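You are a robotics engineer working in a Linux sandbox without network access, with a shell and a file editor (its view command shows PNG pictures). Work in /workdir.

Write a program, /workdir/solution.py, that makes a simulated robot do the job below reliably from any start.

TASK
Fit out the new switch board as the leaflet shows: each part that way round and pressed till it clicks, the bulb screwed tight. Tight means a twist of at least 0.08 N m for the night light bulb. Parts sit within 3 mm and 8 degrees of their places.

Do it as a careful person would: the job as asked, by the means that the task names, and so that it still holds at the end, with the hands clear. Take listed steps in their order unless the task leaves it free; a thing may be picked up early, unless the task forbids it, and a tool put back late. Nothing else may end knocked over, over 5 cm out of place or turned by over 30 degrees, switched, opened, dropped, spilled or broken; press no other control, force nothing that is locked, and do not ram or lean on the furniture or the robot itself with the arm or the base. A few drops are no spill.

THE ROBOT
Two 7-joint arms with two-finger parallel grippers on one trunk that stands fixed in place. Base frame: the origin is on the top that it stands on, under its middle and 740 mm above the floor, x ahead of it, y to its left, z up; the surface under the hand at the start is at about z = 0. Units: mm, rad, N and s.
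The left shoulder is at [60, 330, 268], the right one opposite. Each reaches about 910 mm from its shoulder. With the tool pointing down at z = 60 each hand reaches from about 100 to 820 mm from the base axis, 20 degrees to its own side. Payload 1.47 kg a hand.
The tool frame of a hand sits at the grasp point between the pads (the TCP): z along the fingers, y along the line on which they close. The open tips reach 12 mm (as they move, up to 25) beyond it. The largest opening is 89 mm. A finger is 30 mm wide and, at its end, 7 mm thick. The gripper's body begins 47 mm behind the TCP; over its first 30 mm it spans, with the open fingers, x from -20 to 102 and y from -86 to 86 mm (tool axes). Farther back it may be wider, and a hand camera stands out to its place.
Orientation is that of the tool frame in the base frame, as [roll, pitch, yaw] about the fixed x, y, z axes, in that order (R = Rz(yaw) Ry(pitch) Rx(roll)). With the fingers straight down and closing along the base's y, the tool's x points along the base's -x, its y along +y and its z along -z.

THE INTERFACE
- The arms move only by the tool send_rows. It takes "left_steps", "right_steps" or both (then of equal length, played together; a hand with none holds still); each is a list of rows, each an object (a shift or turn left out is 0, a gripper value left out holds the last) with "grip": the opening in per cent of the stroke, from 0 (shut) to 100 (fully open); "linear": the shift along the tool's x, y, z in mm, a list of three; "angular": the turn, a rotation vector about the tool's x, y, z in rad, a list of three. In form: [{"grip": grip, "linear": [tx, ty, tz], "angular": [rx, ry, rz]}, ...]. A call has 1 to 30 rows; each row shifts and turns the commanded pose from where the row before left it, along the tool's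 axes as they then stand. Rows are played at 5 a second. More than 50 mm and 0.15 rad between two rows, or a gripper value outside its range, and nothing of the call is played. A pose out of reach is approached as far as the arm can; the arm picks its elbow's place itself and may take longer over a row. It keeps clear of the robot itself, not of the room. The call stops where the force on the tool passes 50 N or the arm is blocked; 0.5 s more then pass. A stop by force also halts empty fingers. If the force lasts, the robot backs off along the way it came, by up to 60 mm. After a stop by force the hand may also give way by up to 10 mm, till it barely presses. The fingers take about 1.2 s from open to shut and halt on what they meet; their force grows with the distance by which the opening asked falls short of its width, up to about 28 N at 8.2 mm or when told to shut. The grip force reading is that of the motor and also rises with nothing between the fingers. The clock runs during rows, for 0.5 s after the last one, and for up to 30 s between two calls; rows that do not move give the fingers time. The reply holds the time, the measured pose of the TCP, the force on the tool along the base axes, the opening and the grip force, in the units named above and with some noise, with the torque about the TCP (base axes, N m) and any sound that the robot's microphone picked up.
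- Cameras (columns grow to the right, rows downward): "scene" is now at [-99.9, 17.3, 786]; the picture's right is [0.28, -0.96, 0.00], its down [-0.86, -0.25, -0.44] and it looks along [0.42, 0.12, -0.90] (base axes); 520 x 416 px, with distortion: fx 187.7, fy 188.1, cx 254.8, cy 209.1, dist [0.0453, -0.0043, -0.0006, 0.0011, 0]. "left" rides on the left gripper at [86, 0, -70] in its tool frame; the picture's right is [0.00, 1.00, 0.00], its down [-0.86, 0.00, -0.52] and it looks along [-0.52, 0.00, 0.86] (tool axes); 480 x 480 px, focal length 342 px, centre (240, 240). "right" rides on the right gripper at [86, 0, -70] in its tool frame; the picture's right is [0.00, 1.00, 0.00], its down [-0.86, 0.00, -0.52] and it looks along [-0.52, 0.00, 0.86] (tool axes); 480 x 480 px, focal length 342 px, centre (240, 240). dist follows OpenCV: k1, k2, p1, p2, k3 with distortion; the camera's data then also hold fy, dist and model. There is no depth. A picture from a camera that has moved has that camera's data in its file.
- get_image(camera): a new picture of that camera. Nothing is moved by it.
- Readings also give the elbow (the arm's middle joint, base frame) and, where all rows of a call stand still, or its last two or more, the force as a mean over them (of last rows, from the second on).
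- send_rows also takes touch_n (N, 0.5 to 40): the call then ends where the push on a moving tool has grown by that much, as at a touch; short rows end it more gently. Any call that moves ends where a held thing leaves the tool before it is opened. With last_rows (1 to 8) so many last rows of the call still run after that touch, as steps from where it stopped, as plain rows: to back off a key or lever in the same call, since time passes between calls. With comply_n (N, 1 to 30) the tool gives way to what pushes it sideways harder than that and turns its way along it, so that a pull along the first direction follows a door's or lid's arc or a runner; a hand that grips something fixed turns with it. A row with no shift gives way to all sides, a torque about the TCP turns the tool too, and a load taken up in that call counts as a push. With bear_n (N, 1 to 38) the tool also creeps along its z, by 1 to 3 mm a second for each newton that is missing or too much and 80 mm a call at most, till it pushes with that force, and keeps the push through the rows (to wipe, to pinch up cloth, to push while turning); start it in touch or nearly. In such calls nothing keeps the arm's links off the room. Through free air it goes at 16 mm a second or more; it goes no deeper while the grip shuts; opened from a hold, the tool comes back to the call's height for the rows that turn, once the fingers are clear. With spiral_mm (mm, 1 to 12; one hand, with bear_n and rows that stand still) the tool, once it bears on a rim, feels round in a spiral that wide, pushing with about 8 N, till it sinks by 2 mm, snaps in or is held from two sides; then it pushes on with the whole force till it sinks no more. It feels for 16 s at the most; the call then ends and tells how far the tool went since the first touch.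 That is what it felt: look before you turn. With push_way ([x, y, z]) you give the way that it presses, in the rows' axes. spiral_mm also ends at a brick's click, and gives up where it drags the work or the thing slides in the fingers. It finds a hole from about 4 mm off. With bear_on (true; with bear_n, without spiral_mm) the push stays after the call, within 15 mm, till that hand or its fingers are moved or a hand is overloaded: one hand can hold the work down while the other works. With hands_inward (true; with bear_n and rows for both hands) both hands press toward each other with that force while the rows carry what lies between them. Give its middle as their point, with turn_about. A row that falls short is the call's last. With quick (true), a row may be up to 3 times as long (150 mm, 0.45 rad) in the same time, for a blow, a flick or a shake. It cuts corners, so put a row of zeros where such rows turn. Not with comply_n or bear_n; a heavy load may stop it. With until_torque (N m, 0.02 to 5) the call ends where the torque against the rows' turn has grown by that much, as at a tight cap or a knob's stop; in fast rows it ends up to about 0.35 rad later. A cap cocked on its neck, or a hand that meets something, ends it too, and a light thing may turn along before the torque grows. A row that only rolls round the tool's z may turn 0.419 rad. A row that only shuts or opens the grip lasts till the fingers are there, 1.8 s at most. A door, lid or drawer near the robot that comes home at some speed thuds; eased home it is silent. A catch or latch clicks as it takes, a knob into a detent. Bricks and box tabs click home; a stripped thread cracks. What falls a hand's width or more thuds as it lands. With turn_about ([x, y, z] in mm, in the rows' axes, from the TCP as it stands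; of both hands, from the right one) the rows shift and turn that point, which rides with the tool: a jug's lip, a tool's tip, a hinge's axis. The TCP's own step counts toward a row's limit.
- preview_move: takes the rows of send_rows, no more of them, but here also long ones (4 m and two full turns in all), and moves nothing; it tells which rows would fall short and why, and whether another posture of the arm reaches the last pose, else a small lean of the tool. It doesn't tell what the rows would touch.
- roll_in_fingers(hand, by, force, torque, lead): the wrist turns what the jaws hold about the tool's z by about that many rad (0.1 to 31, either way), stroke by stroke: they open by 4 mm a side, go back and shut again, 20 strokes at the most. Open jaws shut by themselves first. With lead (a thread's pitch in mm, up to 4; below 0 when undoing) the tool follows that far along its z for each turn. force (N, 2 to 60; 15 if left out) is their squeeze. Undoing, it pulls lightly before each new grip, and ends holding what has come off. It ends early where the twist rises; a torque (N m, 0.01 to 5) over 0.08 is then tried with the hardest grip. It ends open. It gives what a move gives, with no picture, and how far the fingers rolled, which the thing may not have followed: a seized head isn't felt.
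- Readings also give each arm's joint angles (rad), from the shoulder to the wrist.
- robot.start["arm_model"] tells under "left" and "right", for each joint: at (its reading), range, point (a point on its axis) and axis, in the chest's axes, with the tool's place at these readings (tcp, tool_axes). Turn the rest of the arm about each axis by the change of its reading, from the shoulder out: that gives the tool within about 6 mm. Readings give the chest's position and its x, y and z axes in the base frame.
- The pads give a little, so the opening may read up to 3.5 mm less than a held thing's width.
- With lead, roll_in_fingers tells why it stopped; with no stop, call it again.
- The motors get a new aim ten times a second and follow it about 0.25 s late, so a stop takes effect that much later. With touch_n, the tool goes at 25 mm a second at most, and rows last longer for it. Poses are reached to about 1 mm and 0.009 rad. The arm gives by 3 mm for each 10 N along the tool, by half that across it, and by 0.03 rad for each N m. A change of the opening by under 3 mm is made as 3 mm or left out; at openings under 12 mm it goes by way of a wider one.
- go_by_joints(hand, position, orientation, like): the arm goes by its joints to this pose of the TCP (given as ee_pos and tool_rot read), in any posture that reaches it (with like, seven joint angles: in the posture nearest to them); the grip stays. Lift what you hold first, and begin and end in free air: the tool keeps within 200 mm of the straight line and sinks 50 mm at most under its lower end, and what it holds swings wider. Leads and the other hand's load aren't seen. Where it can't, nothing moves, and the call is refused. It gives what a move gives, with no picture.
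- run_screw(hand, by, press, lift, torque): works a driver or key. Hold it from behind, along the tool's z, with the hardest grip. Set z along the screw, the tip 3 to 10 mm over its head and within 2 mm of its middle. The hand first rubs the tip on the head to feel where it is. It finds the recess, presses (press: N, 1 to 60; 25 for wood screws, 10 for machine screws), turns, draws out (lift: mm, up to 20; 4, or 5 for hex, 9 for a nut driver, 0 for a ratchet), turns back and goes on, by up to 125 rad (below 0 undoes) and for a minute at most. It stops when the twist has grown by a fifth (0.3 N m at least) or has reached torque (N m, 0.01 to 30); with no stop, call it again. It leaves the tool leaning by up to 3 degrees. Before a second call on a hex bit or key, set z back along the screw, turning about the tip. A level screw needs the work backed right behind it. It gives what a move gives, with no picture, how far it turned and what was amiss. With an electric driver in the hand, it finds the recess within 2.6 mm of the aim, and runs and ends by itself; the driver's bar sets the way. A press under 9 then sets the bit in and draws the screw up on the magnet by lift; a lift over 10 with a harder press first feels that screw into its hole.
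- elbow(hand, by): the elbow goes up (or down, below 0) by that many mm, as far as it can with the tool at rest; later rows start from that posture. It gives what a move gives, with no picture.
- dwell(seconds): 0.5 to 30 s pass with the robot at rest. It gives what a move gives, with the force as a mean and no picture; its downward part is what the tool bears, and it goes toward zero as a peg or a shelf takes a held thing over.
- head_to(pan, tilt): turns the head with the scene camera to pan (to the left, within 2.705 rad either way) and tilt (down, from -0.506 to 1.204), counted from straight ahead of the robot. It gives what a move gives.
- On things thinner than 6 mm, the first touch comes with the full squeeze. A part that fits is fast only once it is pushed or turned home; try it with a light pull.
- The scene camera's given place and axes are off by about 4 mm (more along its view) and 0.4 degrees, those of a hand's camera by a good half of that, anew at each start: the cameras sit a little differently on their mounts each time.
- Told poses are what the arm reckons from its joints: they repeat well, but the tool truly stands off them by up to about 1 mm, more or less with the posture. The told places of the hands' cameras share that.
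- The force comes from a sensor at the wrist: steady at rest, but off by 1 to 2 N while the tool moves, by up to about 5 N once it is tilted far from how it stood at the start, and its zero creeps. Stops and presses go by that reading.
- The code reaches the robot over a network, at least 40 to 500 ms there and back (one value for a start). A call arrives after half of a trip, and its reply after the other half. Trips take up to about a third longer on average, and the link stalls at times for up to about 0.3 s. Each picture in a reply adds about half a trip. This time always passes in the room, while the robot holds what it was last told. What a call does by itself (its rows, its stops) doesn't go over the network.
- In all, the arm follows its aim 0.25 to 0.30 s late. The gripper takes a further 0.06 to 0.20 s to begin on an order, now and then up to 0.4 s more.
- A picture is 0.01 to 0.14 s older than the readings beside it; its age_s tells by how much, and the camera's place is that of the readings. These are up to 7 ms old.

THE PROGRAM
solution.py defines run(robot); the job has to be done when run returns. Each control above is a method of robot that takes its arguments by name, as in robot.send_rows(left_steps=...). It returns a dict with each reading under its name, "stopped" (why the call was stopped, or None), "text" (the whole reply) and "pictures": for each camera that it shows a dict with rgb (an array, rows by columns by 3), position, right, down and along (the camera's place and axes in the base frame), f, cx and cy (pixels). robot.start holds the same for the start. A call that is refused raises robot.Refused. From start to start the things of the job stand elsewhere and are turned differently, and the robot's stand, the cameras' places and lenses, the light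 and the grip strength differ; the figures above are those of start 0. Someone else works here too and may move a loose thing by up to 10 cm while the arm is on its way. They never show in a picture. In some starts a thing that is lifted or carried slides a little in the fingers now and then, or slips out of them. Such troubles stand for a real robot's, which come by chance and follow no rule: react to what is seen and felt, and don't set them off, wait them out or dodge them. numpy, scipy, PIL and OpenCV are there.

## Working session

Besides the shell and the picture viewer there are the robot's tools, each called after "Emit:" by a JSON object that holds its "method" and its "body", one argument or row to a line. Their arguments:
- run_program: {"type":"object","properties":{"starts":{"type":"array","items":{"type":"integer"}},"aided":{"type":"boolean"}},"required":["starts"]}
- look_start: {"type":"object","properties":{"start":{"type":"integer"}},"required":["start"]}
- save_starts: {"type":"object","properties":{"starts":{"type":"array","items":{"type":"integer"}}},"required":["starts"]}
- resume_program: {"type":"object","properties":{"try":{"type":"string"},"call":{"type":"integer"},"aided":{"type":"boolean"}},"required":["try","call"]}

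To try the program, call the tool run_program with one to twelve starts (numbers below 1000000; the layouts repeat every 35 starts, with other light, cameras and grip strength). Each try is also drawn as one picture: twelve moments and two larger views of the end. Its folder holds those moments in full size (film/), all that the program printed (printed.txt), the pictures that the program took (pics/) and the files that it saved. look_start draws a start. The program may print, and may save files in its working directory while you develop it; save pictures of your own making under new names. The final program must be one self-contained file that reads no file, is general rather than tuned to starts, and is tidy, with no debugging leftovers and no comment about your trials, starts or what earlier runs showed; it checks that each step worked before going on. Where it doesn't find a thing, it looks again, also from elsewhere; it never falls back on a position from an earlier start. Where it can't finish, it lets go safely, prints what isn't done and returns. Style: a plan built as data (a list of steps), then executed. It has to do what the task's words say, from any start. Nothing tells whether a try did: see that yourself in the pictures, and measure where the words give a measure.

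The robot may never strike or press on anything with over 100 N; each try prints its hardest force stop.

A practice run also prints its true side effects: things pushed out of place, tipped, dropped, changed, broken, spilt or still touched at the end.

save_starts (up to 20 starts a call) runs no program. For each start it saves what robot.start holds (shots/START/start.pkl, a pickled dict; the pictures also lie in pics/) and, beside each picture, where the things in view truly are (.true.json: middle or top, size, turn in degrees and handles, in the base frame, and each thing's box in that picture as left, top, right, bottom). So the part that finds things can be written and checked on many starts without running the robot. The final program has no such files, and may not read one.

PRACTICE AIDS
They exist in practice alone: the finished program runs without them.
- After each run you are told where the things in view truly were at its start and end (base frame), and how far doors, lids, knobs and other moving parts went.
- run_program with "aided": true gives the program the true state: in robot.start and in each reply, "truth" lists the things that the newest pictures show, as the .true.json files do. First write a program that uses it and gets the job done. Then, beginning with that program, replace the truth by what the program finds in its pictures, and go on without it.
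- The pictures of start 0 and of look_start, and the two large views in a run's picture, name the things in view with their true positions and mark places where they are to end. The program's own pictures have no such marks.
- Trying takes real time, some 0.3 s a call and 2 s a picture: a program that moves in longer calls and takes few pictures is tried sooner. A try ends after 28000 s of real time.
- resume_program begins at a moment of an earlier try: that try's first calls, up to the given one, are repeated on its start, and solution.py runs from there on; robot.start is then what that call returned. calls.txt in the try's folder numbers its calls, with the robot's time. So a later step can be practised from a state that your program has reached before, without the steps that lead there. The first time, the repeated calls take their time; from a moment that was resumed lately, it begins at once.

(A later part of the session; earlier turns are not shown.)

```bash
cd /workdir && cat src/a_head.py src/b_shapes.py src/c_vision.py
```

```text
"""Fit out the switch board as its leaflet shows.

The job is the list PLAN at the end of this file. Things are found by fitting models of their
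shapes to the pictures of the hand cameras; grips and arm postures are chosen against a model of
the room; every part is pressed home by feel and then checked by eye.

Lengths are in mm, angles in rad, forces in N. A pose is a 4 x 4 matrix.
"""
import functools
import itertools
import math
from dataclasses import dataclass, field

import cv2
import numpy as np
from scipy import ndimage
from scipy.spatial import ConvexHull
from scipy.spatial.transform import Rotation


# ---------------------------------------------------------------------------- poses

X, Y, Z = np.eye(3)


class Trouble(Exception):
    """A step did not come out as it should."""


def unit(v):
    v = np.asarray(v, float)
    return v / np.maximum(np.linalg.norm(v, axis=-1, keepdims=True), 1e-9)


def shift(x=0.0, y=0.0, z=0.0):
    T = np.eye(4)
    T[:3, 3] = x, y, z
    return T


def turn(vector):
    T = np.eye(4)
    T[:3, :3] = cv2.Rodrigues(np.asarray(vector, float))[0]
    return T


def axes(y, z, origin=(0, 0, 0)):
    """The pose with this z axis whose y axis is nearest to the given one."""
    z = unit(z)
    y = unit(y - z * np.dot(y, z))
    T = shift(*origin)
    T[:3, :3] = np.column_stack([np.cross(y, z), y, z])
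    return T


def inverse(T):
    out = np.eye(4)
    out[:3, :3] = T[:3, :3].T
    out[:3, 3] = -T[:3, 3] @ T[:3, :3]
    return out


def carry(T, points):
    return np.asarray(points, float) @ T[:3, :3].T + T[:3, 3]


def nudge(twist):
    """The pose of a shift and a rotation vector, six numbers in all."""
    return shift(*twist[:3]) @ turn(twist[3:6])


def about(point, vector):
    """A turn about a point."""
    return shift(*point) @ turn(vector) @ shift(*-np.asarray(point))


def levelled(T, point):
    """The pose without its tilt; the given point of its own frame stays where it is."""
    return shift(*carry(T, point)) @ turn(Z * math.atan2(T[1, 0], T[0, 0])) @ shift(*-np.asarray(point))


def rotation_vector(T):
    return Rotation.from_matrix(T[..., :3, :3]).as_rotvec()


def gap(A, B):
    """Distance and angle between two poses."""
    cosine = (np.sum(A[:3, :3] * B[:3, :3]) - 1) / 2
    return float(np.linalg.norm(A[:3, 3] - B[:3, 3])), math.acos(np.clip(cosine, -1, 1))


def cheapest(options):
    """Of tuples that begin with a cost, the one that costs least."""
    return min(options, key=lambda option: option[0])


def heading(angle):
    return np.array([math.cos(angle), math.sin(angle), 0.0])


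# ---------------------------------------------------------------------------- shapes

COLOURS = ("any", "white", "white side", "grey", "grey side", "black", "black side",
           "red", "brown", "brass", "blue", "beige", "spot")


def oblong(width, length, z, x=0.0, y=0.0):
    return np.array([[x + i * width / 2, y + j * length / 2, z]
                     for i, j in ((-1, -1), (1, -1), (1, 1), (-1, 1))])


def ring(radius, z, x=0.0, y=0.0, corners=20):
    return np.array([[x, y, z] + radius * heading(2 * np.pi * k / corners) for k in range(corners)])


def slab(width, length, low, high, x=0.0, y=0.0, foot=0.0, top=0.0):
    """Corners of a box whose lower and upper rims may be chamfered."""
    levels = ((foot, low), (0, low + foot), (0, high - 2 * top), (top, high))
    return np.vstack([oblong(width - 2 * cut, length - 2 * cut, z, x, y) for cut, z in levels])


def lathe(profile, x=0.0, y=0.0, corners=20):
    return np.vstack([ring(radius, z, x, y, corners) for radius, z in profile])


def along(a, b, pitch):
    """Points spread over a line, its direction, and the length that each point stands for."""
    length = np.linalg.norm(b - a)
    count = max(1, round(length / pitch))
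    return a + (b - a) * ((np.arange(count) + 0.5) / count)[:, None], unit(b - a), length / count


class Shape:
    """Convex solids with flat marks on them, sampled along their edges and over their faces."""

    def __init__(self, solids, marks=(), pitch=3.0):
        solids = [(colour, np.unique(points, axis=0)) for colour, points in solids]
        self.patches = solids + list(marks)
        hulls = [ConvexHull(points) for _, points in solids]
        planes = [np.unique(hull.equations.round(4), axis=0) for hull in hulls]
        self.planes = np.vstack(planes)
        self.first_planes = np.cumsum([0] + [len(p) for p in planes[:-1]])
        self.corners = np.vstack([hull.points for hull in hulls])
        self.middle = (self.corners.min(0) + self.corners.max(0)) / 2
        self.half = self.corners.max(0) - self.middle
        self.radius = np.linalg.norm(self.corners - self.middle, axis=1).max()
        self.lows = np.array([hull.min_bound for hull in hulls])
        self.highs = np.array([hull.max_bound for hull in hulls])
        marks = [(colour, p, unit(np.cross(p[1] - p[0], p[2] - p[1]))) for colour, p in marks]
        self._sample_edges(hulls, marks, pitch)
        self._sample_faces([colour for colour, _ in solids], hulls, marks, 2.2 * pitch)

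    def _sample_edges(self, hulls, marks, pitch):
        lines = [(a, b, normal, normal, False) for _, polygon, normal in marks
                 for a, b in zip(polygon, np.roll(polygon, -1, 0))]
        for hull in hulls:
            normals, turned = hull.equations[:, :3], len(hull.points) > 16
            for (i, k), j in np.ndenumerate(hull.neighbors):
                if i < j and normals[i] @ normals[j] < 0.9999:
                    ends = hull.points[np.delete(hull.simplices[i], k)]
                    lines.append((*ends, normals[i], normals[j], turned and normals[i] @ normals[j] > 0.78))
        samples = []
        for a, b, *faces in lines:
            points, way, length = along(a, b, pitch)
            samples += [(point, way, length, *faces) for point in points]
        self.edge, self.way, self.length, self.one, self.other, self.rounded = map(np.array, zip(*samples))
        self.drawn = np.sum(self.one * self.other, 1) > 0.99995

    def _sample_faces(self, colours, hulls, marks, pitch):
        samples = []
        for colour, hull in zip(colours, hulls):
            a, b, c = hull.points[hull.simplices].transpose(1, 0, 2)
            areas = np.cumsum(np.linalg.norm(np.cross(b - a, c - a), axis=1)) / 2
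            k = np.arange(max(12, int(areas[-1] / pitch ** 2))) + 0.5
            face = np.searchsorted(areas, k / len(k) * areas[-1])
            u, v = np.sqrt(k * 0.7549 % 1)[:, None], (k * 0.5698 % 1)[:, None]
            points = a[face] * (1 - u) + u * (b[face] * (1 - v) + c[face] * v)
            bare = np.ones(len(k), bool)
            for _, polygon, normal in marks:
                inward = np.cross(normal, unit(np.roll(polygon, -1, 0) - polygon))
                inside = (np.einsum("nki,ki->nk", points[:, None] - polygon, inward) > -1).all(1)
                bare &= ~(inside & (abs((points - polygon[0]) @ normal) < 0.5))
            samples += [(p, n, areas[-1] / len(k), COLOURS.index(colour))
                        for p, n in zip(points[bare], hull.equations[face[bare], :3])]
        for colour, polygon, normal in marks:
            area = np.cross(polygon, np.roll(polygon, -1, 0)).sum(0) @ normal / 2
            points = (polygon[::max(1, len(polygon) // 4)] + 2 * polygon.mean(0)) / 3
            samples += [(p, normal, area / len(points), COLOURS.index(colour)) for p in points]
        self.face, self.normal, self.area, self.colour = map(np.array, zip(*samples))

    def distance(self, points):
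        """How far the points lie outside the solids, at the least."""
        to_planes = np.maximum.reduceat(points @ self.planes[:, :3].T + self.planes[:, 3], self.first_planes, 1)
        to_boxes = np.linalg.norm(points[:, None] - np.clip(points[:, None], self.lows, self.highs), axis=-1)
        return np.where(to_boxes > 0, np.maximum(to_planes, to_boxes), to_planes).min(1)

    def meets(self, points, eye, grow):
        """At what share of the way from the eye to each point the solids, grown by so much, are met."""
        normals, offsets = self.planes[:, :3], self.planes[:, 3] - grow
        at_eye, slope = normals @ eye + offsets, (points - eye) @ normals.T
        crossing = -at_eye / np.where(slope == 0, -1e-9, slope)
        enter = np.maximum.reduceat(np.where(slope <= 0, crossing, 0), self.first_planes, 1).clip(0)
        leave = np.minimum.reduceat(np.where(slope > 0, crossing, 1), self.first_planes, 1)
        return np.where(enter < np.minimum(leave, 1), enter, math.inf).min(1)

    def hides(self, points, eye, grow):
        return self.meets(points, eye, grow) < 1

    def facing(self, points, eye, grow):
        """How squarely the eye sees the faces, grown by so much, on which these points lie."""
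        planes = abs(points @ self.planes[:, :3].T + self.planes[:, 3] - grow).argmin(1)
        return np.sum(unit(eye - points) * self.planes[planes, :3], 1)

    def edges_seen(self, eye):
        """Indices of the edge samples that show from the eye, and how much each of them counts."""
        sight = eye - self.edge
        one, other = np.sum(sight * self.one, 1) > 0, np.sum(sight * self.other, 1) > 0
        outline = one != other
        seen = np.flatnonzero(outline | (one & ~self.rounded))
        seen = seen[~self.hides(self.edge[seen], eye, -0.3)]
        return seen, self.length[seen] * np.where(outline | self.drawn, 1.0, 0.4)[seen]

    def faces_seen(self, eye):
        """Indices of the face samples that show from the eye, and their apparent areas."""
        facing = np.sum(unit(eye - self.face) * self.normal, 1)
        seen = np.flatnonzero(facing > 0.1)
        seen = seen[~self.hides(self.face[seen], eye, -0.3)]
        return seen, self.area[seen] * facing[seen]


class Outline:
    """Points of edges that always show, and their directions; it stands in for a Shape without colours."""

    def __init__(self, edge, way):
        self.edge, self.way = np.array(edge), np.array(way)
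        self.middle = self.edge.mean(0)

    def edges_seen(self, _eye):
        return np.arange(len(self.edge)), np.ones(len(self.edge))


UPRIGHT = np.eye(4)
ON_SIDE = turn(-Y * np.pi / 2)
ON_OTHER_SIDE = turn(Y * np.pi / 2)
ON_END = turn(X * np.pi / 2)
ON_OTHER_END = turn(-X * np.pi / 2)
UPSIDE_DOWN = turn(Y * np.pi)
LEANING = [rest @ turn(axis * angle) for rest, axis in ((UPRIGHT, X), (UPRIGHT, Y), (ON_SIDE, Z))
           for angle in np.radians(np.arange(0, 360, 22.5))]


@dataclass(eq=False)
class Kind:
    """A sort of thing. Its axes are those of the board once it is fitted."""
    name: str
    shape: Shape
    rests: tuple = (UPRIGHT,)       # the ways in which it usually lies
    odd_rests: tuple = ()           # other ways in which it can lie
    repeats: int = 1                # it looks the same so many times in a turn about z; 0: round
    body: tuple = ()                # where it may be gripped: width, length, lowest and highest z
    is_round: bool = False
    count: int = 1                  # how many there are
    entry: float = 12.0             # how deep it goes into its seat
    push: float = 30.0              # how hard it may be pushed while it is gripped
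    press: tuple = ()               # for a press with the finger tips: where, their line, their opening


def socket_marks():
    return [("spot", ring(2.8, 30, x, y, 8)) for x in (-9.5, 9.5) for y in (-4, 4)]


def dial_marks():
    dots = zip((40, 0, -40, -140, 180, 140), (0.8, 1.0, 1.2, 1.4, 1.6, 1.8))
    pointer = np.array([[-3.8, 17.6, 30], [0, 13.5, 30], [3.8, 17.6, 30]])
    return [("red", pointer)] + [("spot", ring(radius, 30, *18 * heading(np.radians(angle))[:2], 6))
                                 for angle, radius in dots]


def on_rocker(points):
    return points + np.outer(32.7 + 0.1 * points[:, 1], Z)


def on_leaflet(points):
    return carry(shift(0, -97, 4) @ turn(X * np.radians(60)), points)


BOARD_TOP = 22.0
POCKET_FLOOR = 10.0
BACK_ROW, FRONT_ROW = 37.5, -42.5
MODULE_WIDTHS = {-85: 24, -43: 24, 12: 46, 78: 46}

BOARD = Kind("board", Shape(
    [("beige", slab(250, 165, 0, BOARD_TOP)),
     ("black", lathe([(19, 22), (19, 24)], 78, BACK_ROW)),
     ("black", lathe([(14, 24), (14, 40)], 78, BACK_ROW))]
    + [("white", slab(24, 54, BOARD_TOP, 36, x, BACK_ROW)) for x in (-33, 14)]
    + [("beige", slab(22, 24, 0, 3, x)) for x in (-136, 136)],
    [("spot", oblong(34.8, 56.8, BOARD_TOP, -88, BACK_ROW)), ("any", ring(6.3, 40, 78, BACK_ROW, 12))]
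    + [("spot", oblong(width + 0.8, 40.8, BOARD_TOP, x, FRONT_ROW)) for x, width in MODULE_WIDTHS.items()]
    + [("spot", oblong(6.4, 6.4, 36, x, BACK_ROW + y)) for x in (-33, 14) for y in (-14, 14)],
    pitch=6.0))
LEAFLET = Kind("leaflet", Shape(
    [("any", np.vstack([on_leaflet(oblong(420, 300, 0, 0, 150)), oblong(420, 192, 0)]))],
    [("any", on_leaflet(oblong(400, 87, 0, 0, 137.5))), ("any", on_leaflet(oblong(200, 174, 0, 0, 181))),
     ("beige", on_leaflet(oblong(103, 39, 0, 101, 59))), ("brown", on_leaflet(oblong(95, 24, 0, 101, 28))),
     ("beige", on_leaflet(carry(shift(-99, 49) @ turn(-Z * 0.27), oblong(96, 52, 0)))),
     ("beige", on_leaflet(carry(shift(-151, 224) @ turn(-Z * 0.27), oblong(78, 42, 0))))],
    pitch=15.0))
BLOCK = Kind("parts block", Shape([("brown", slab(170, 80, 0, 24))], pitch=6.0), repeats=2)
BREAKER = Kind("circuit breaker", Shape(
    [("black", slab(34, 56, 0, 38, foot=2, top=1.5)), ("red", slab(11, 8, 38, 47, 0, -12))],
    [("white", oblong(27, 18, 38, 0, 14))]),
    rests=(ON_SIDE,), odd_rests=(UPRIGHT, ON_OTHER_SIDE, ON_END, ON_OTHER_END, turn(X * 2.86)),
    body=(34, 56, 0, 38), press=((0, 3, 38), Y, 0))
FUSE = Kind("fuse carrier", Shape(
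    [("white", slab(20, 47.7, 0, 22, top=2))]
    + [("brass", lathe([(1.4, -12), (2.5, -10.5), (2.5, 0)], 0, y, 12)) for y in (-14, 14)],
    [("blue", oblong(6, 29.3, 22))]),
    rests=(ON_SIDE, UPRIGHT), odd_rests=(ON_END, UPSIDE_DOWN, turn(-Y * 2.16)), repeats=2,
    body=(20, 48, 0, 22), count=2, press=((0, 0, 22), X, 0))
SWITCH = Kind("switch module", Shape(
    [("white", slab(24, 40, 0, 30, foot=2, top=1.5)),
     ("white", np.vstack([oblong(16, 29.6, 30), on_rocker(oblong(16, 29.6, 0))]))],
    [("red", on_rocker(oblong(10, 5, 0, 0, 10.5)))]),
    rests=(ON_SIDE,), odd_rests=(UPRIGHT, ON_OTHER_SIDE, ON_END, ON_OTHER_END, UPSIDE_DOWN),
    body=(24, 40, 0, 30), count=2, press=((0, -7, 32.4), Y, 0))
SOCKET = Kind("socket module", Shape([("white", slab(46, 40, 0, 30, foot=2, top=1.5))], socket_marks()),
              odd_rests=(ON_SIDE, ON_END, UPSIDE_DOWN), repeats=2,
              body=(46, 40, 0, 30), press=((0, 0, 30), Y, 0))
FAN = Kind("fan speed module", Shape(
    [("grey", slab(46, 40, 0, 30, foot=2, top=1.5)),
     ("any", lathe([(3, 30), (3, 40), (2.2, 41)], corners=12))],
    dial_marks()),
    odd_rests=(ON_SIDE, ON_OTHER_SIDE, ON_END, ON_OTHER_END), body=(46, 40, 0, 30), press=((0, 0, 30), Y, 16))
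FRAME = Kind("face frame", Shape(
    [("brown", slab(226, 56, 0, 15))],
< truncated lines 337-480 >
...oint):
        return self.focal[0] / max(np.linalg.norm(point - self.eye), 1.0)

    def project(self, local):
        """Pixels of points given in the camera's frame."""
        flat = local[..., :2] / np.maximum(local[..., 2:], 1.0)
        if self.bulge is not None:
            r2 = np.minimum(np.sum(flat ** 2, -1, keepdims=True), 4.0)
            flat = flat * (1 + self.bulge[0] * r2 + self.bulge[1] * r2 ** 2)
        return flat * self.focal + self.centre

    def pixels(self, points):
        return self.project((points - self.eye) @ self.pose[:3, :3])

    def index(self, pixels):
        """Flat indices of pixels; those outside the picture fall on its rim, which is never free."""
        u = np.clip(pixels[..., 0] + 0.5, 0, self.size[0] - 1).astype(np.intp)
        v = np.clip(pixels[..., 1] + 0.5, 0, self.size[1] - 1).astype(np.intp)
        return v * self.size[0] + u

    def rays(self, pixels):
        flat = bent = (pixels - self.centre) / self.focal
        for _ in range(0 if self.bulge is None else 4):
            r2 = np.sum(flat ** 2, -1, keepdims=True)
            flat = bent / (1 + self.bulge[0] * r2 + self.bulge[1] * r2 ** 2)
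        return flat @ self.pose[:3, :2].T + self.pose[:3, 2]

    def ground(self, pixels, z):
        """The points at height z that these pixels show."""
        rays = self.rays(pixels)
        return self.eye + rays * (z - self.eye[2]) / np.minimum(rays[..., 2:], -1e-3)

    def ground_map(self, z):
        return self.ground(np.dstack(np.meshgrid(*map(np.arange, self.size))), z)

    def unhidden(self, points, others=()):
        clear = np.ones(len(points), bool)
        for thing in (*self.screens, *others):
            sight, offset = unit(points - self.eye), thing.middle - self.eye
            near = offset @ offset - (sight @ offset) ** 2 < (thing.kind.shape.radius + 3) ** 2
            if near.any():
                clear[near] &= ~thing.hides(points[near], self.eye, 0.0 if thing in self.screens else 1.0)
        return clear

    def shows(self, points, others=()):
        return self.free.ravel()[self.index(self.pixels(points))] & self.unhidden(points, others)

    def cover(self, things, margin=0, colours=COLOURS):
        """The pixels that these things, or their patches of these colours, take up."""
        mask = np.zeros(self.free.shape, np.uint8)
        for thing in things:
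            for colour, patch in thing.kind.shape.patches:
                local = carry(inverse(self.pose) @ thing.pose, patch)
                ahead = local[:, 2] > 10
                if colour in colours and ahead.any():
                    a, b = local[ahead, None], local[None, ~ahead]
                    cuts = a + (b - a) * (a[..., 2:] - 10) / (a[..., 2:] - b[..., 2:])
                    pixels = self.project(np.vstack([local[ahead], cuts.reshape(-1, 3)]))
                    cv2.fillConvexPoly(mask, cv2.convexHull(pixels.round().astype(np.int32)), 1)
        return grown(mask, margin)

    def block_out(self, balls):
        """Mark the pixels that these balls take up as not free."""
        grid = np.dstack(np.meshgrid(*(np.arange(1.5, n, 4) for n in self.size)))
        rays = unit(self.rays(grid)).astype(np.float32)
        offsets = balls[:, :3] - self.eye
        limit = np.sqrt(np.maximum(np.sum(offsets ** 2, 1) - (balls[:, 3] + 10) ** 2, 1))
        hit = (rays @ offsets.T.astype(np.float32) > limit).any(-1).astype(np.uint8)
        self.free &= cv2.resize(hit, tuple(map(int, self.size))) == 0

    def grain(self, sigma):
        """The edges as vectors at twice their angle, smeared over so many pixels."""
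        level = round(2 * math.log2(max(sigma, 0.7) / 0.7))
        if level not in self._grain:
            sigma = 0.7 * 2 ** (level / 2)
            self._grain[level] = blur(self._grain[0], sigma) * math.hypot(1, sigma / 2.2)
        return self._grain[level].reshape(-1, 2)

    def sort_colours(self, bench, bench_colour):
        """Rate every pixel for each colour, as against the bare bench nearby."""
        red, green, blue = cv2.split(self.log - bench_colour.astype(np.float32))
        self.redness, self.yellowness = a, b = red - green, green - blue
        shade = (red + green + blue) / 3
        bare = (bench & (abs(shade) < 0.3) & (abs(a) < 0.05) & (abs(b) < 0.06))[::8, ::8].astype(np.float32)
        nearby = blur(shade[::8, ::8] * bare, 5) / (blur(bare, 5) + 0.02)
        self.shade = shade = shade - cv2.resize(nearby, tuple(map(int, self.size)))
        plain = np.minimum(ramp(abs(a), 0.16, 0.08), ramp(abs(b - 0.04), 0.24, 0.14))
        every = np.minimum.reduce
        maps = {
            "any": np.zeros_like(shade),
            "white": every([plain, ramp(shade, 0.1, 0.35)]),
            "white side": every([plain, ramp(shade, -0.8, -0.4),
                                 0.6 * np.maximum(ramp(b, 0, 0.07), ramp(shade, 0, 0.3))]),
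            "grey": every([plain, ramp(shade, 0.0, 0.18), ramp(b, 0.1, 0.03)]),
            "grey side": every([plain, ramp(shade, -1.0, -0.6), 0.3 * ramp(abs(shade), 0, 0.15)]),
            "black": every([plain, ramp(shade, 0.25, -0.4)]),
            "black side": every([plain, ramp(shade, -0.15, -0.55)]),
            "red": every([ramp(a, 0.05, 0.3), ramp(a - 2 * b, -0.15, 0.15)]),
            "brown": every([ramp(a, 0.1, 0.25), ramp(b, 0.03, 0.14), ramp(a, 0.9, 0.6)]),
            "brass": ramp(b, 0.05, 0.25),
            "blue": ramp(a + b, 0.0, -0.3),
            "beige": every([ramp(b, 0.1, 0.2), ramp(a - b, 0.05, -0.05), ramp(shade, -0.7, -0.3)]),
            "spot": ramp(shade - cv2.dilate(shade, np.ones((15, 15), np.uint8)), 0.0, -0.3),
        }
        maps["spot"] = np.maximum(maps["spot"], ramp(shade, 0.2, -0.3))
        self.colours = (np.array([maps[name] for name in COLOURS]) * self.free).reshape(len(COLOURS), -1)

    def colour(self, name):
        return self.colours[COLOURS.index(name)].reshape(self.free.shape)

    def find_edges(self, pixels, across, reach):
        """Offset and contrast of the likeliest edge on a short line through each pixel."""
        offsets = np.arange(-reach - 1, reach + 1.01, 0.5)
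        line = (pixels[:, None] + across[:, None] * offsets[:, None]).astype(np.float32)
        aside = (across[:, None, ::-1] * [1.2, -1.2]).astype(np.float32)
        light = sum(cv2.remap(self.light, line + k * aside, None, cv2.INTER_CUBIC,
                              borderMode=cv2.BORDER_REPLICATE) for k in (-1, 0, 1)) / 3
        slope = np.linalg.norm(light[:, 2:] - light[:, :-2], axis=-1)
        contrast = slope / (2.2 * np.linalg.norm(light[:, 1:-1], axis=-1) + 0.04)
        peak = (slope[:, 1:-1] >= slope[:, 2:]) & (slope[:, 1:-1] >= slope[:, :-2])
        merit = peak * np.sqrt(contrast[:, 1:-1]) * np.exp(-(offsets[2:-2] / reach) ** 2)
        row, k = np.arange(len(pixels)), merit.argmax(1) + 1
        before, at, after = slope[row, k - 1], slope[row, k], slope[row, k + 1]
        fine = np.clip(0.25 * (before - after) / (before - 2 * at + after - 1e-9), -0.5, 0.5)
        return offsets[k + 1] + fine, contrast[row, k] * peak[row, k - 1]


# ---------------------------------------------------------------------------- fitting shapes

TELLING = np.array([3.0 if name in ("red", "blue", "brass") else 1.0 for name in COLOURS])
SIDE_OF = np.array([COLOURS.index(name + " side") if name + " side" in COLOURS else k
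                    for k, name in enumerate(COLOURS)])


def edge_samples(view, shape, pose, others):
    """Points of the shape's edges that show, their normals in the picture, and their weights."""
    seen, weight = shape.edges_seen(carry(inverse(pose), view.eye))
    points = carry(pose, shape.edge[seen])
    step = view.pixels(points + shape.way[seen] @ pose[:3, :3].T) - view.pixels(points)
    weight = weight * np.minimum(np.linalg.norm(step, axis=1) / view.zoom(carry(pose, shape.middle)), 1)
    keep = view.unhidden(points, others)
    return points[keep], unit(step[keep, ::-1] * [1, -1]), weight[keep]


def face_samples(view, shape, pose, others):
    """Points of the shape's faces that show, their colours, and their weights."""
    seen, area = shape.faces_seen(carry(inverse(pose), view.eye))
    points, colour = carry(pose, shape.face[seen]), shape.colour[seen]
    weight = area / 8 * np.where(colour == shape.colour[0], 1, TELLING[colour]) * (colour > 0)
    colour = np.where(shape.normal[seen] @ pose[2, :3] < 0.6, SIDE_OF[colour], colour)
    keep = view.unhidden(points, others)
    return points[keep], colour[keep], weight[keep]


def scan(views, shape, poses, shifts, step, others=()):
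    """Try every pose at every shift; gives (score, pose) for the best shift of each, best first."""
    found = []
    shifts = shifts[:, None].astype(np.float32)
    for pose in poses:
        score = np.zeros(len(shifts))
        for view in views:
            points, across, weight = (a[::2] for a in edge_samples(view, shape, pose, others))
            index = view.index(view.pixels(points + shifts))
            wanted = np.column_stack([across[:, 0] ** 2 - across[:, 1] ** 2, 2 * across[:, 0] * across[:, 1]])
            grain = view.grain(0.6 * step * view.zoom(carry(pose, shape.middle)))[index]
            agree = grain[..., 0] * wanted[:, 0] + grain[..., 1] * wanted[:, 1]
            score += ((agree - 0.3) * view.free.ravel()[index]) @ weight * 2
            if isinstance(shape, Shape):
                points, colour, weight = face_samples(view, shape, pose, others)
                score += view.colours[colour, view.index(view.pixels(points + shifts))] @ weight
        best = score.argmax()
        found.append((score[best], shift(*shifts[best, 0]) @ pose))
    return sorted(found, key=lambda entry: -entry[0])


def disc(radius, step, a=X, b=Y):
    """Shifts on a grid within a circle in the plane of a and b."""
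    ticks = np.arange(-int(radius / step), int(radius / step) + 1) * step
    return np.array([u * a + v * b for u in ticks for v in ticks if math.hypot(u, v) <= radius + step / 2])


def adjust(views, shape, place, spread, reaches, others=()):
    """Fit unknowns, zero at first and about as large as spread, to the edges in the views.

    place(x, view) gives the poses of the shape and of the camera for the unknowns x.
    """
    spread = np.asarray(spread, float)
    x = np.zeros(len(spread))
    for reach in reaches:
        normal, right = np.eye(len(x)), -x
        for view in views:
            pose, view.pose = place(x * spread, view)
            points, across, weight = edge_samples(view, shape, pose, others)
            if len(points) < 4:
                continue
            pixels, own = view.pixels(points), carry(inverse(pose), points)
            offset, contrast = view.find_edges(pixels, across, reach)
            weight = weight / weight.max() * view.free.ravel()[view.index(pixels)]
            weight *= contrast ** 2 / (contrast ** 2 + (2 * view.faint) ** 2)
            weight *= 1 / (1 + (offset / (0.3 * reach)) ** 2) / (0.4 * reach) ** 2
            slopes = np.zeros((len(points), len(x)))
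            for k in np.flatnonzero(spread):
                moved, camera = place((x + 0.01 * np.eye(len(x))[k]) * spread, view)
                slopes[:, k] = np.sum((view.project(carry(inverse(camera) @ moved, own)) - pixels) * across, 1) / 0.01
            normal += slopes.T @ (slopes * weight[:, None])
            right = right + slopes.T @ (offset * weight)
        x = x + np.linalg.solve(normal, right)
    for view in views:
        view.pose = place(x * spread, view)[1]
    return x * spread


FLAT = (5, 5, 0, 0, 0, 0.2)                 # a thing that lies on a known surface
TUMBLED = (5, 5, 5, 0.2, 0.2, 0.2)
COARSE_TO_FINE = (5, 5, 3.5, 3.5, 2.5, 2, 1.5, 1.5)


def refine(views, shape, pose, spread, others=(), reaches=COARSE_TO_FINE, frame=UPRIGHT):
    """The pose that fits the edges, moved about the shape's middle along the axes of frame."""
    pivot = frame.copy()
    pivot[:3, 3] = carry(pose, shape.middle)
    rest = inverse(pivot) @ pose
    x = adjust(views, shape, lambda x, view: (pivot @ nudge(x) @ rest, view.pose), spread, reaches, others)
    return pivot @ nudge(x) @ rest


@dataclass
class Rating:
    score: float        # the weight of evidence
    edges: float        # the share of the edges that are there
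    colours: float      # how well the colours agree, -1 to 1
    shown: float        # the share of the shape that is in sight

    @property
    def match(self):
        return 0.65 * self.edges + 0.35 * self.colours


def edges_found(view, shape, pose, others=()):
    """How much of the shape's edges the picture has in the right places, and how much of them is in sight."""
    points, across, length = edge_samples(view, shape, pose, others)
    if len(points) < 4:
        return 0.0, 1.0
    pixels = view.pixels(points)
    length = length * view.free.ravel()[view.index(pixels)]
    offset, contrast = view.find_edges(pixels, across, 2.0)
    return (contrast ** 2 / (contrast ** 2 + view.faint ** 2) * np.exp(-(offset / 1.5) ** 2)) @ length, length.sum() + 1


def rate(view, shape, pose, others=()):
    """How well the picture bears out that the shape is at this pose."""
    whole = shape.faces_seen(carry(inverse(pose), view.eye))[0]
    points, colour, area = face_samples(view, shape, pose, others)
    index = view.index(view.pixels(points))
    free = view.free.ravel()[index]
    colours = view.colours[colour, index] @ area
    edges, length = edges_found(view, shape, pose, others)
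    return Rating(1.5 * (edges - 0.4 * length) + colours, edges / length, colours / (area @ free + 1),
                  free.sum() / max(len(whole), 1))


def imprint(view, thing, others):
    """An outline, in a thing's frame, of its shape and of all the edges that the picture shows on it.

    Faces that are seen at a grazing angle mirror the room and are left out.
    """
    shape, back = thing.kind.shape, inverse(thing.pose)
    pixels = np.argwhere(view.cover([thing], 2) & view.free & (view.contrast > view.faint))[:, ::-1]
    pixels = np.vstack([pixels, view.pixels(thing.middle).round()])
    grain = view.grain(0)[view.index(pixels)]
    angle = np.arctan2(grain[:, 1], grain[:, 0]) / 2
    across = np.column_stack([np.cos(angle), np.sin(angle)])
    offset, contrast = view.find_edges(pixels, across, 1.5)
    eye, far = carry(back, view.eye), carry(back, view.eye + 500 * view.rays(pixels + across * offset[:, None]))
    share = np.minimum(shape.meets(far, eye, 0.6), 1)
    points, ways = eye + (far - eye) * share[:, None], (across[:, ::-1] * (1, -1)) @ (back @ view.pose)[:3, :2].T
    keep = (abs(offset) <= 0.5) & (contrast > 1.5 * view.faint) & (share < 1) & (shape.facing(points, eye, 0.6) > 0.35)
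    keep = np.flatnonzero(keep & view.unhidden(carry(thing.pose, points), others))[::3]
    seen = shape.edges_seen(eye)[0]
    return Outline(np.vstack([points[keep], shape.edge[seen]]), np.vstack([ways[keep], shape.way[seen]]))
```

```bash
cd /workdir && sed -n 232,340p src/b_shapes.py; sed -n 1,52p src/c_vision.py
```

```text
     ("any", lathe([(3, 30), (3, 40), (2.2, 41)], corners=12))],
    dial_marks()),
    odd_rests=(ON_SIDE, ON_OTHER_SIDE, ON_END, ON_OTHER_END), body=(46, 40, 0, 30), press=((0, 0, 30), Y, 16))
FRAME = Kind("face frame", Shape(
    [("brown", slab(226, 56, 0, 15))],
    [("any", oblong(width + 1.2, 41.2, 15, x)) for x, width in MODULE_WIDTHS.items()], pitch=5.0),
    odd_rests=(ON_END, ON_OTHER_END), body=(226, 56, 0, 15), entry=18.0, press=((-21, 0, 15), X, 0))
KNOB = Kind("fan speed knob", Shape(
    [("black", lathe([(12.8, 0), (12.8, 14.5), (11, 17)]))], [("white", oblong(2.6, 9, 17, 0, 6.6))]),
    odd_rests=(ON_SIDE, UPSIDE_DOWN), body=(25, 25, 0, 17), is_round=True, entry=10.0, push=16.0,
    press=((0, 0, 17), Y, 0))
BULB = Kind("night light bulb", Shape(
    [("red", lathe([(7, 15.7), (12, 26), (11.5, 42), (3, 56)], corners=16)),
     ("any", lathe([(4, 0), (6, 2), (6, 15.7)], corners=12))]),
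    rests=(turn(-Y * 1.605), UPRIGHT), repeats=0, body=(24, 24, 25, 43), is_round=True, entry=5.0, push=4.0)
PARTS = (BREAKER, FUSE, SWITCH, SOCKET, FAN, FRAME, KNOB, BULB)


@dataclass(eq=False)
class Thing:
    kind: Kind
    pose: np.ndarray
    zoom: float = 0.0               # pixels to the mm of the best look at it
    match: float = 0.0              # how well it matched then, up to 1
    seat: np.ndarray = None         # its pose on the board, once it has been set in

    @property
    def middle(self):
        return carry(self.pose, self.kind.shape.middle)

    def hides(self, points, eye, grow=1.0):
        back = inverse(self.pose)
        return self.kind.shape.hides(carry(back, points), carry(back, eye), grow)


def lies_flat(thing):
    """Whether a thing lies on the bench in one of the ways in which it can lie by itself."""
    return (carry(thing.pose, thing.kind.shape.corners)[:, 2].min() < 3
            and any(thing.pose[2, :3] @ rest[2, :3] > 0.999 for rest in thing.kind.rests + thing.kind.odd_rests))


def lying(kind, rest, place, yaw):
    """The pose of a thing that lies on the bench in the given way, with its middle over a place."""
    T = turn(Z * yaw) @ rest
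    middle = carry(T, kind.shape.middle)
    return shift(place[0] - middle[0], place[1] - middle[1], -carry(T, kind.shape.corners)[:, 2].min()) @ T


# ---------------------------------------------------------------------------- the gripper's shape

STROKE = 88.8
PAD_WIDTH, PAD_LENGTH, PAD_THICKNESS = 31.0, 40.0, 6.4
CAMERA = axes(-X, (-0.5172, 0, 0.8559), (85.7, 0, -69.75))      # where it is meant to sit on the tool


def tip_reach(opening):
    """How far the finger tips reach beyond the TCP; the fingers swing on 55 mm links."""
    return math.sqrt(55 ** 2 - (opening / 2 - 9) ** 2) - 29.8


def fingers(opening):
    """The fingers as the hand's own camera sees them."""
    tip, solids = tip_reach(opening), []
    for side in (-1, 1):
        inner = side * opening / 2
        solids += [slab(PAD_WIDTH, PAD_THICKNESS, tip - PAD_LENGTH, tip, 0, inner + side * PAD_THICKNESS / 2),
                   slab(17, 7, tip - PAD_LENGTH, tip - 8, 0, inner + side * 9.5),
                   np.vstack([oblong(30, 16, tip - PAD_LENGTH, 0, inner + side * 10),
                              oblong(30, 38, tip - 72, 0, inner * 0.6 + side * 32)])]
    return Kind("fingers", Shape([("any", points) for points in solids], pitch=40.0))


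def finger_outline(opening):
    """The edges of the fingers that stand out against the background."""
    lines = np.array([[(15.45, 2.2, -1.17), (15.45, 5.6, -1.17)], [(16.95, 6.46, -2), (17.0, 6.46, -14)],
                      [(10.95, 0, -1.0), (-10.05, 0, -1.08)], [(-14.22, 0, -4.1), (-14.12, 0, -30.1)],
                      [(10.5, 12.21, -13), (10.56, 12.21, -30)]]) + (0, opening / 2, tip_reach(opening) - 0.5)
    sampled = [along(*line * (1, side, 1), 1.0) for side in (-1, 1) for line in lines]
    return Outline(*zip(*[(point, way) for points, way, _ in sampled for point in points]))


def hand_balls(opening):
    """Balls (x, y, z, radius) that fill the hand, in the tool's frame; the pads come first."""
    tip, half, r = tip_reach(opening), opening / 2, PAD_THICKNESS / 2
    balls = []
    for side in (-1, 1):
        balls += [(x, side * (half + r), tip - back, r)
                  for x in np.linspace(r - PAD_WIDTH / 2, PAD_WIDTH / 2 - r, 7)
                  for back in np.linspace(r, PAD_LENGTH - r, 8) if abs(x) > 12 or back < 9]
    for side in (-1, 1):
        balls += [(x, side * (half + 9), tip - back, 4.3) for x in (-4.5, 4.5) for back in range(13, 41, 6)]
        balls += [(x, side * (half + 11), tip - 47, 7) for x in (-8, 0, 8)]
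        balls += [(0, side * (half + out), tip - back, 11) for out, back in ((24, 60), (36, 72))]
    balls += [(x, y, -60, 14) for x in (-10, 10) for y in range(-40, 41, 16)]
    balls += [(0, y, z, radius) for y in (-25, 0, 25) for z, radius in ((-82, 30), (-108, 34), (-135, 38))]
    balls += [(-48, y, z, 11) for y in (-7, 7) for z in (-92, -109)]
    balls += [(x, y, z, 9) for y in (-6, 6) for x, z in ((85, -81), (94, -75), (100, -85), (90, -90))]
    balls += [(70, 0, -100, 9), (52, 0, -112, 9), (0, 0, -170, 45), (0, 0, -215, 42), (0, 0, -255, 42)]
    return np.array(balls, float)


# ---------------------------------------------------------------------------- pictures

def told_camera(picture):
    return axes(np.array(picture["down"]), picture["along"], picture["position"])


def blur(image, sigma):
    return cv2.GaussianBlur(image, (0, 0), sigma)


def grown(mask, margin):
    """The mask with so many pixels added all round, or taken away if the number is negative."""
    kernel = cv2.getStructuringElement(cv2.MORPH_ELLIPSE, (2 * abs(margin) + 1,) * 2)
    return (cv2.dilate if margin > 0 else cv2.erode)(mask.astype(np.uint8), kernel) > 0


def ramp(value, no, yes):
    """-1 where the value says no, 1 where it says yes."""
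    return np.clip(2 * (value - no) / (yes - no) - 1, -1, 1)


class View:
    """A picture with its camera, worked up into maps of edges and colours."""

    def __init__(self, picture, pose):
        self.rgb = np.ascontiguousarray(picture["rgb"], np.uint8)
        self.pose = pose
        self.focal = np.array([picture["f"], picture.get("fy", picture["f"])])
        self.centre = np.array([picture["cx"], picture["cy"]]) - 0.5
        self.bulge = picture["dist"][:2] if picture.get("dist") is not None else None
        self.size = np.array(self.rgb.shape[1::-1])
        self.free = np.zeros(self.rgb.shape[:2], bool)      # where the robot is not in the way
        self.free[3:-9, 3:-3] = True
        self.screens = []                                   # things close to the lens
        self.light = blur((self.rgb.astype(np.float32) / 255) ** 2.2, 0.6)
        self.log = np.log(blur(self.rgb.astype(np.float32), 0.8) + 14)
        dx, dy = (cv2.Sobel(self.log, cv2.CV_32F, *order, scale=1 / 8) for order in ((1, 0), (0, 1)))
        xx, yy, xy = ((a * b) @ np.full(3, 1 / 3, np.float32) for a, b in ((dx, dx), (dy, dy), (dx, dy)))
        self.contrast = np.sqrt(xx + yy)
        self.faint = max(0.022, 3 * float(np.median(self.contrast[::3, ::3])))
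        self._grain = {0: np.dstack([xx - yy, 2 * xy]) / (xx + yy + self.faint ** 2)[..., None]}
        self.colours = None

    @property
    def eye(self):
        return self.pose[:3, 3]

    def zoom(self, point):
        return self.focal[0] / max(np.linalg.norm(point - self.eye), 1.0)

    def project(self, local):
        """Pixels of points given in the camera's frame."""
```

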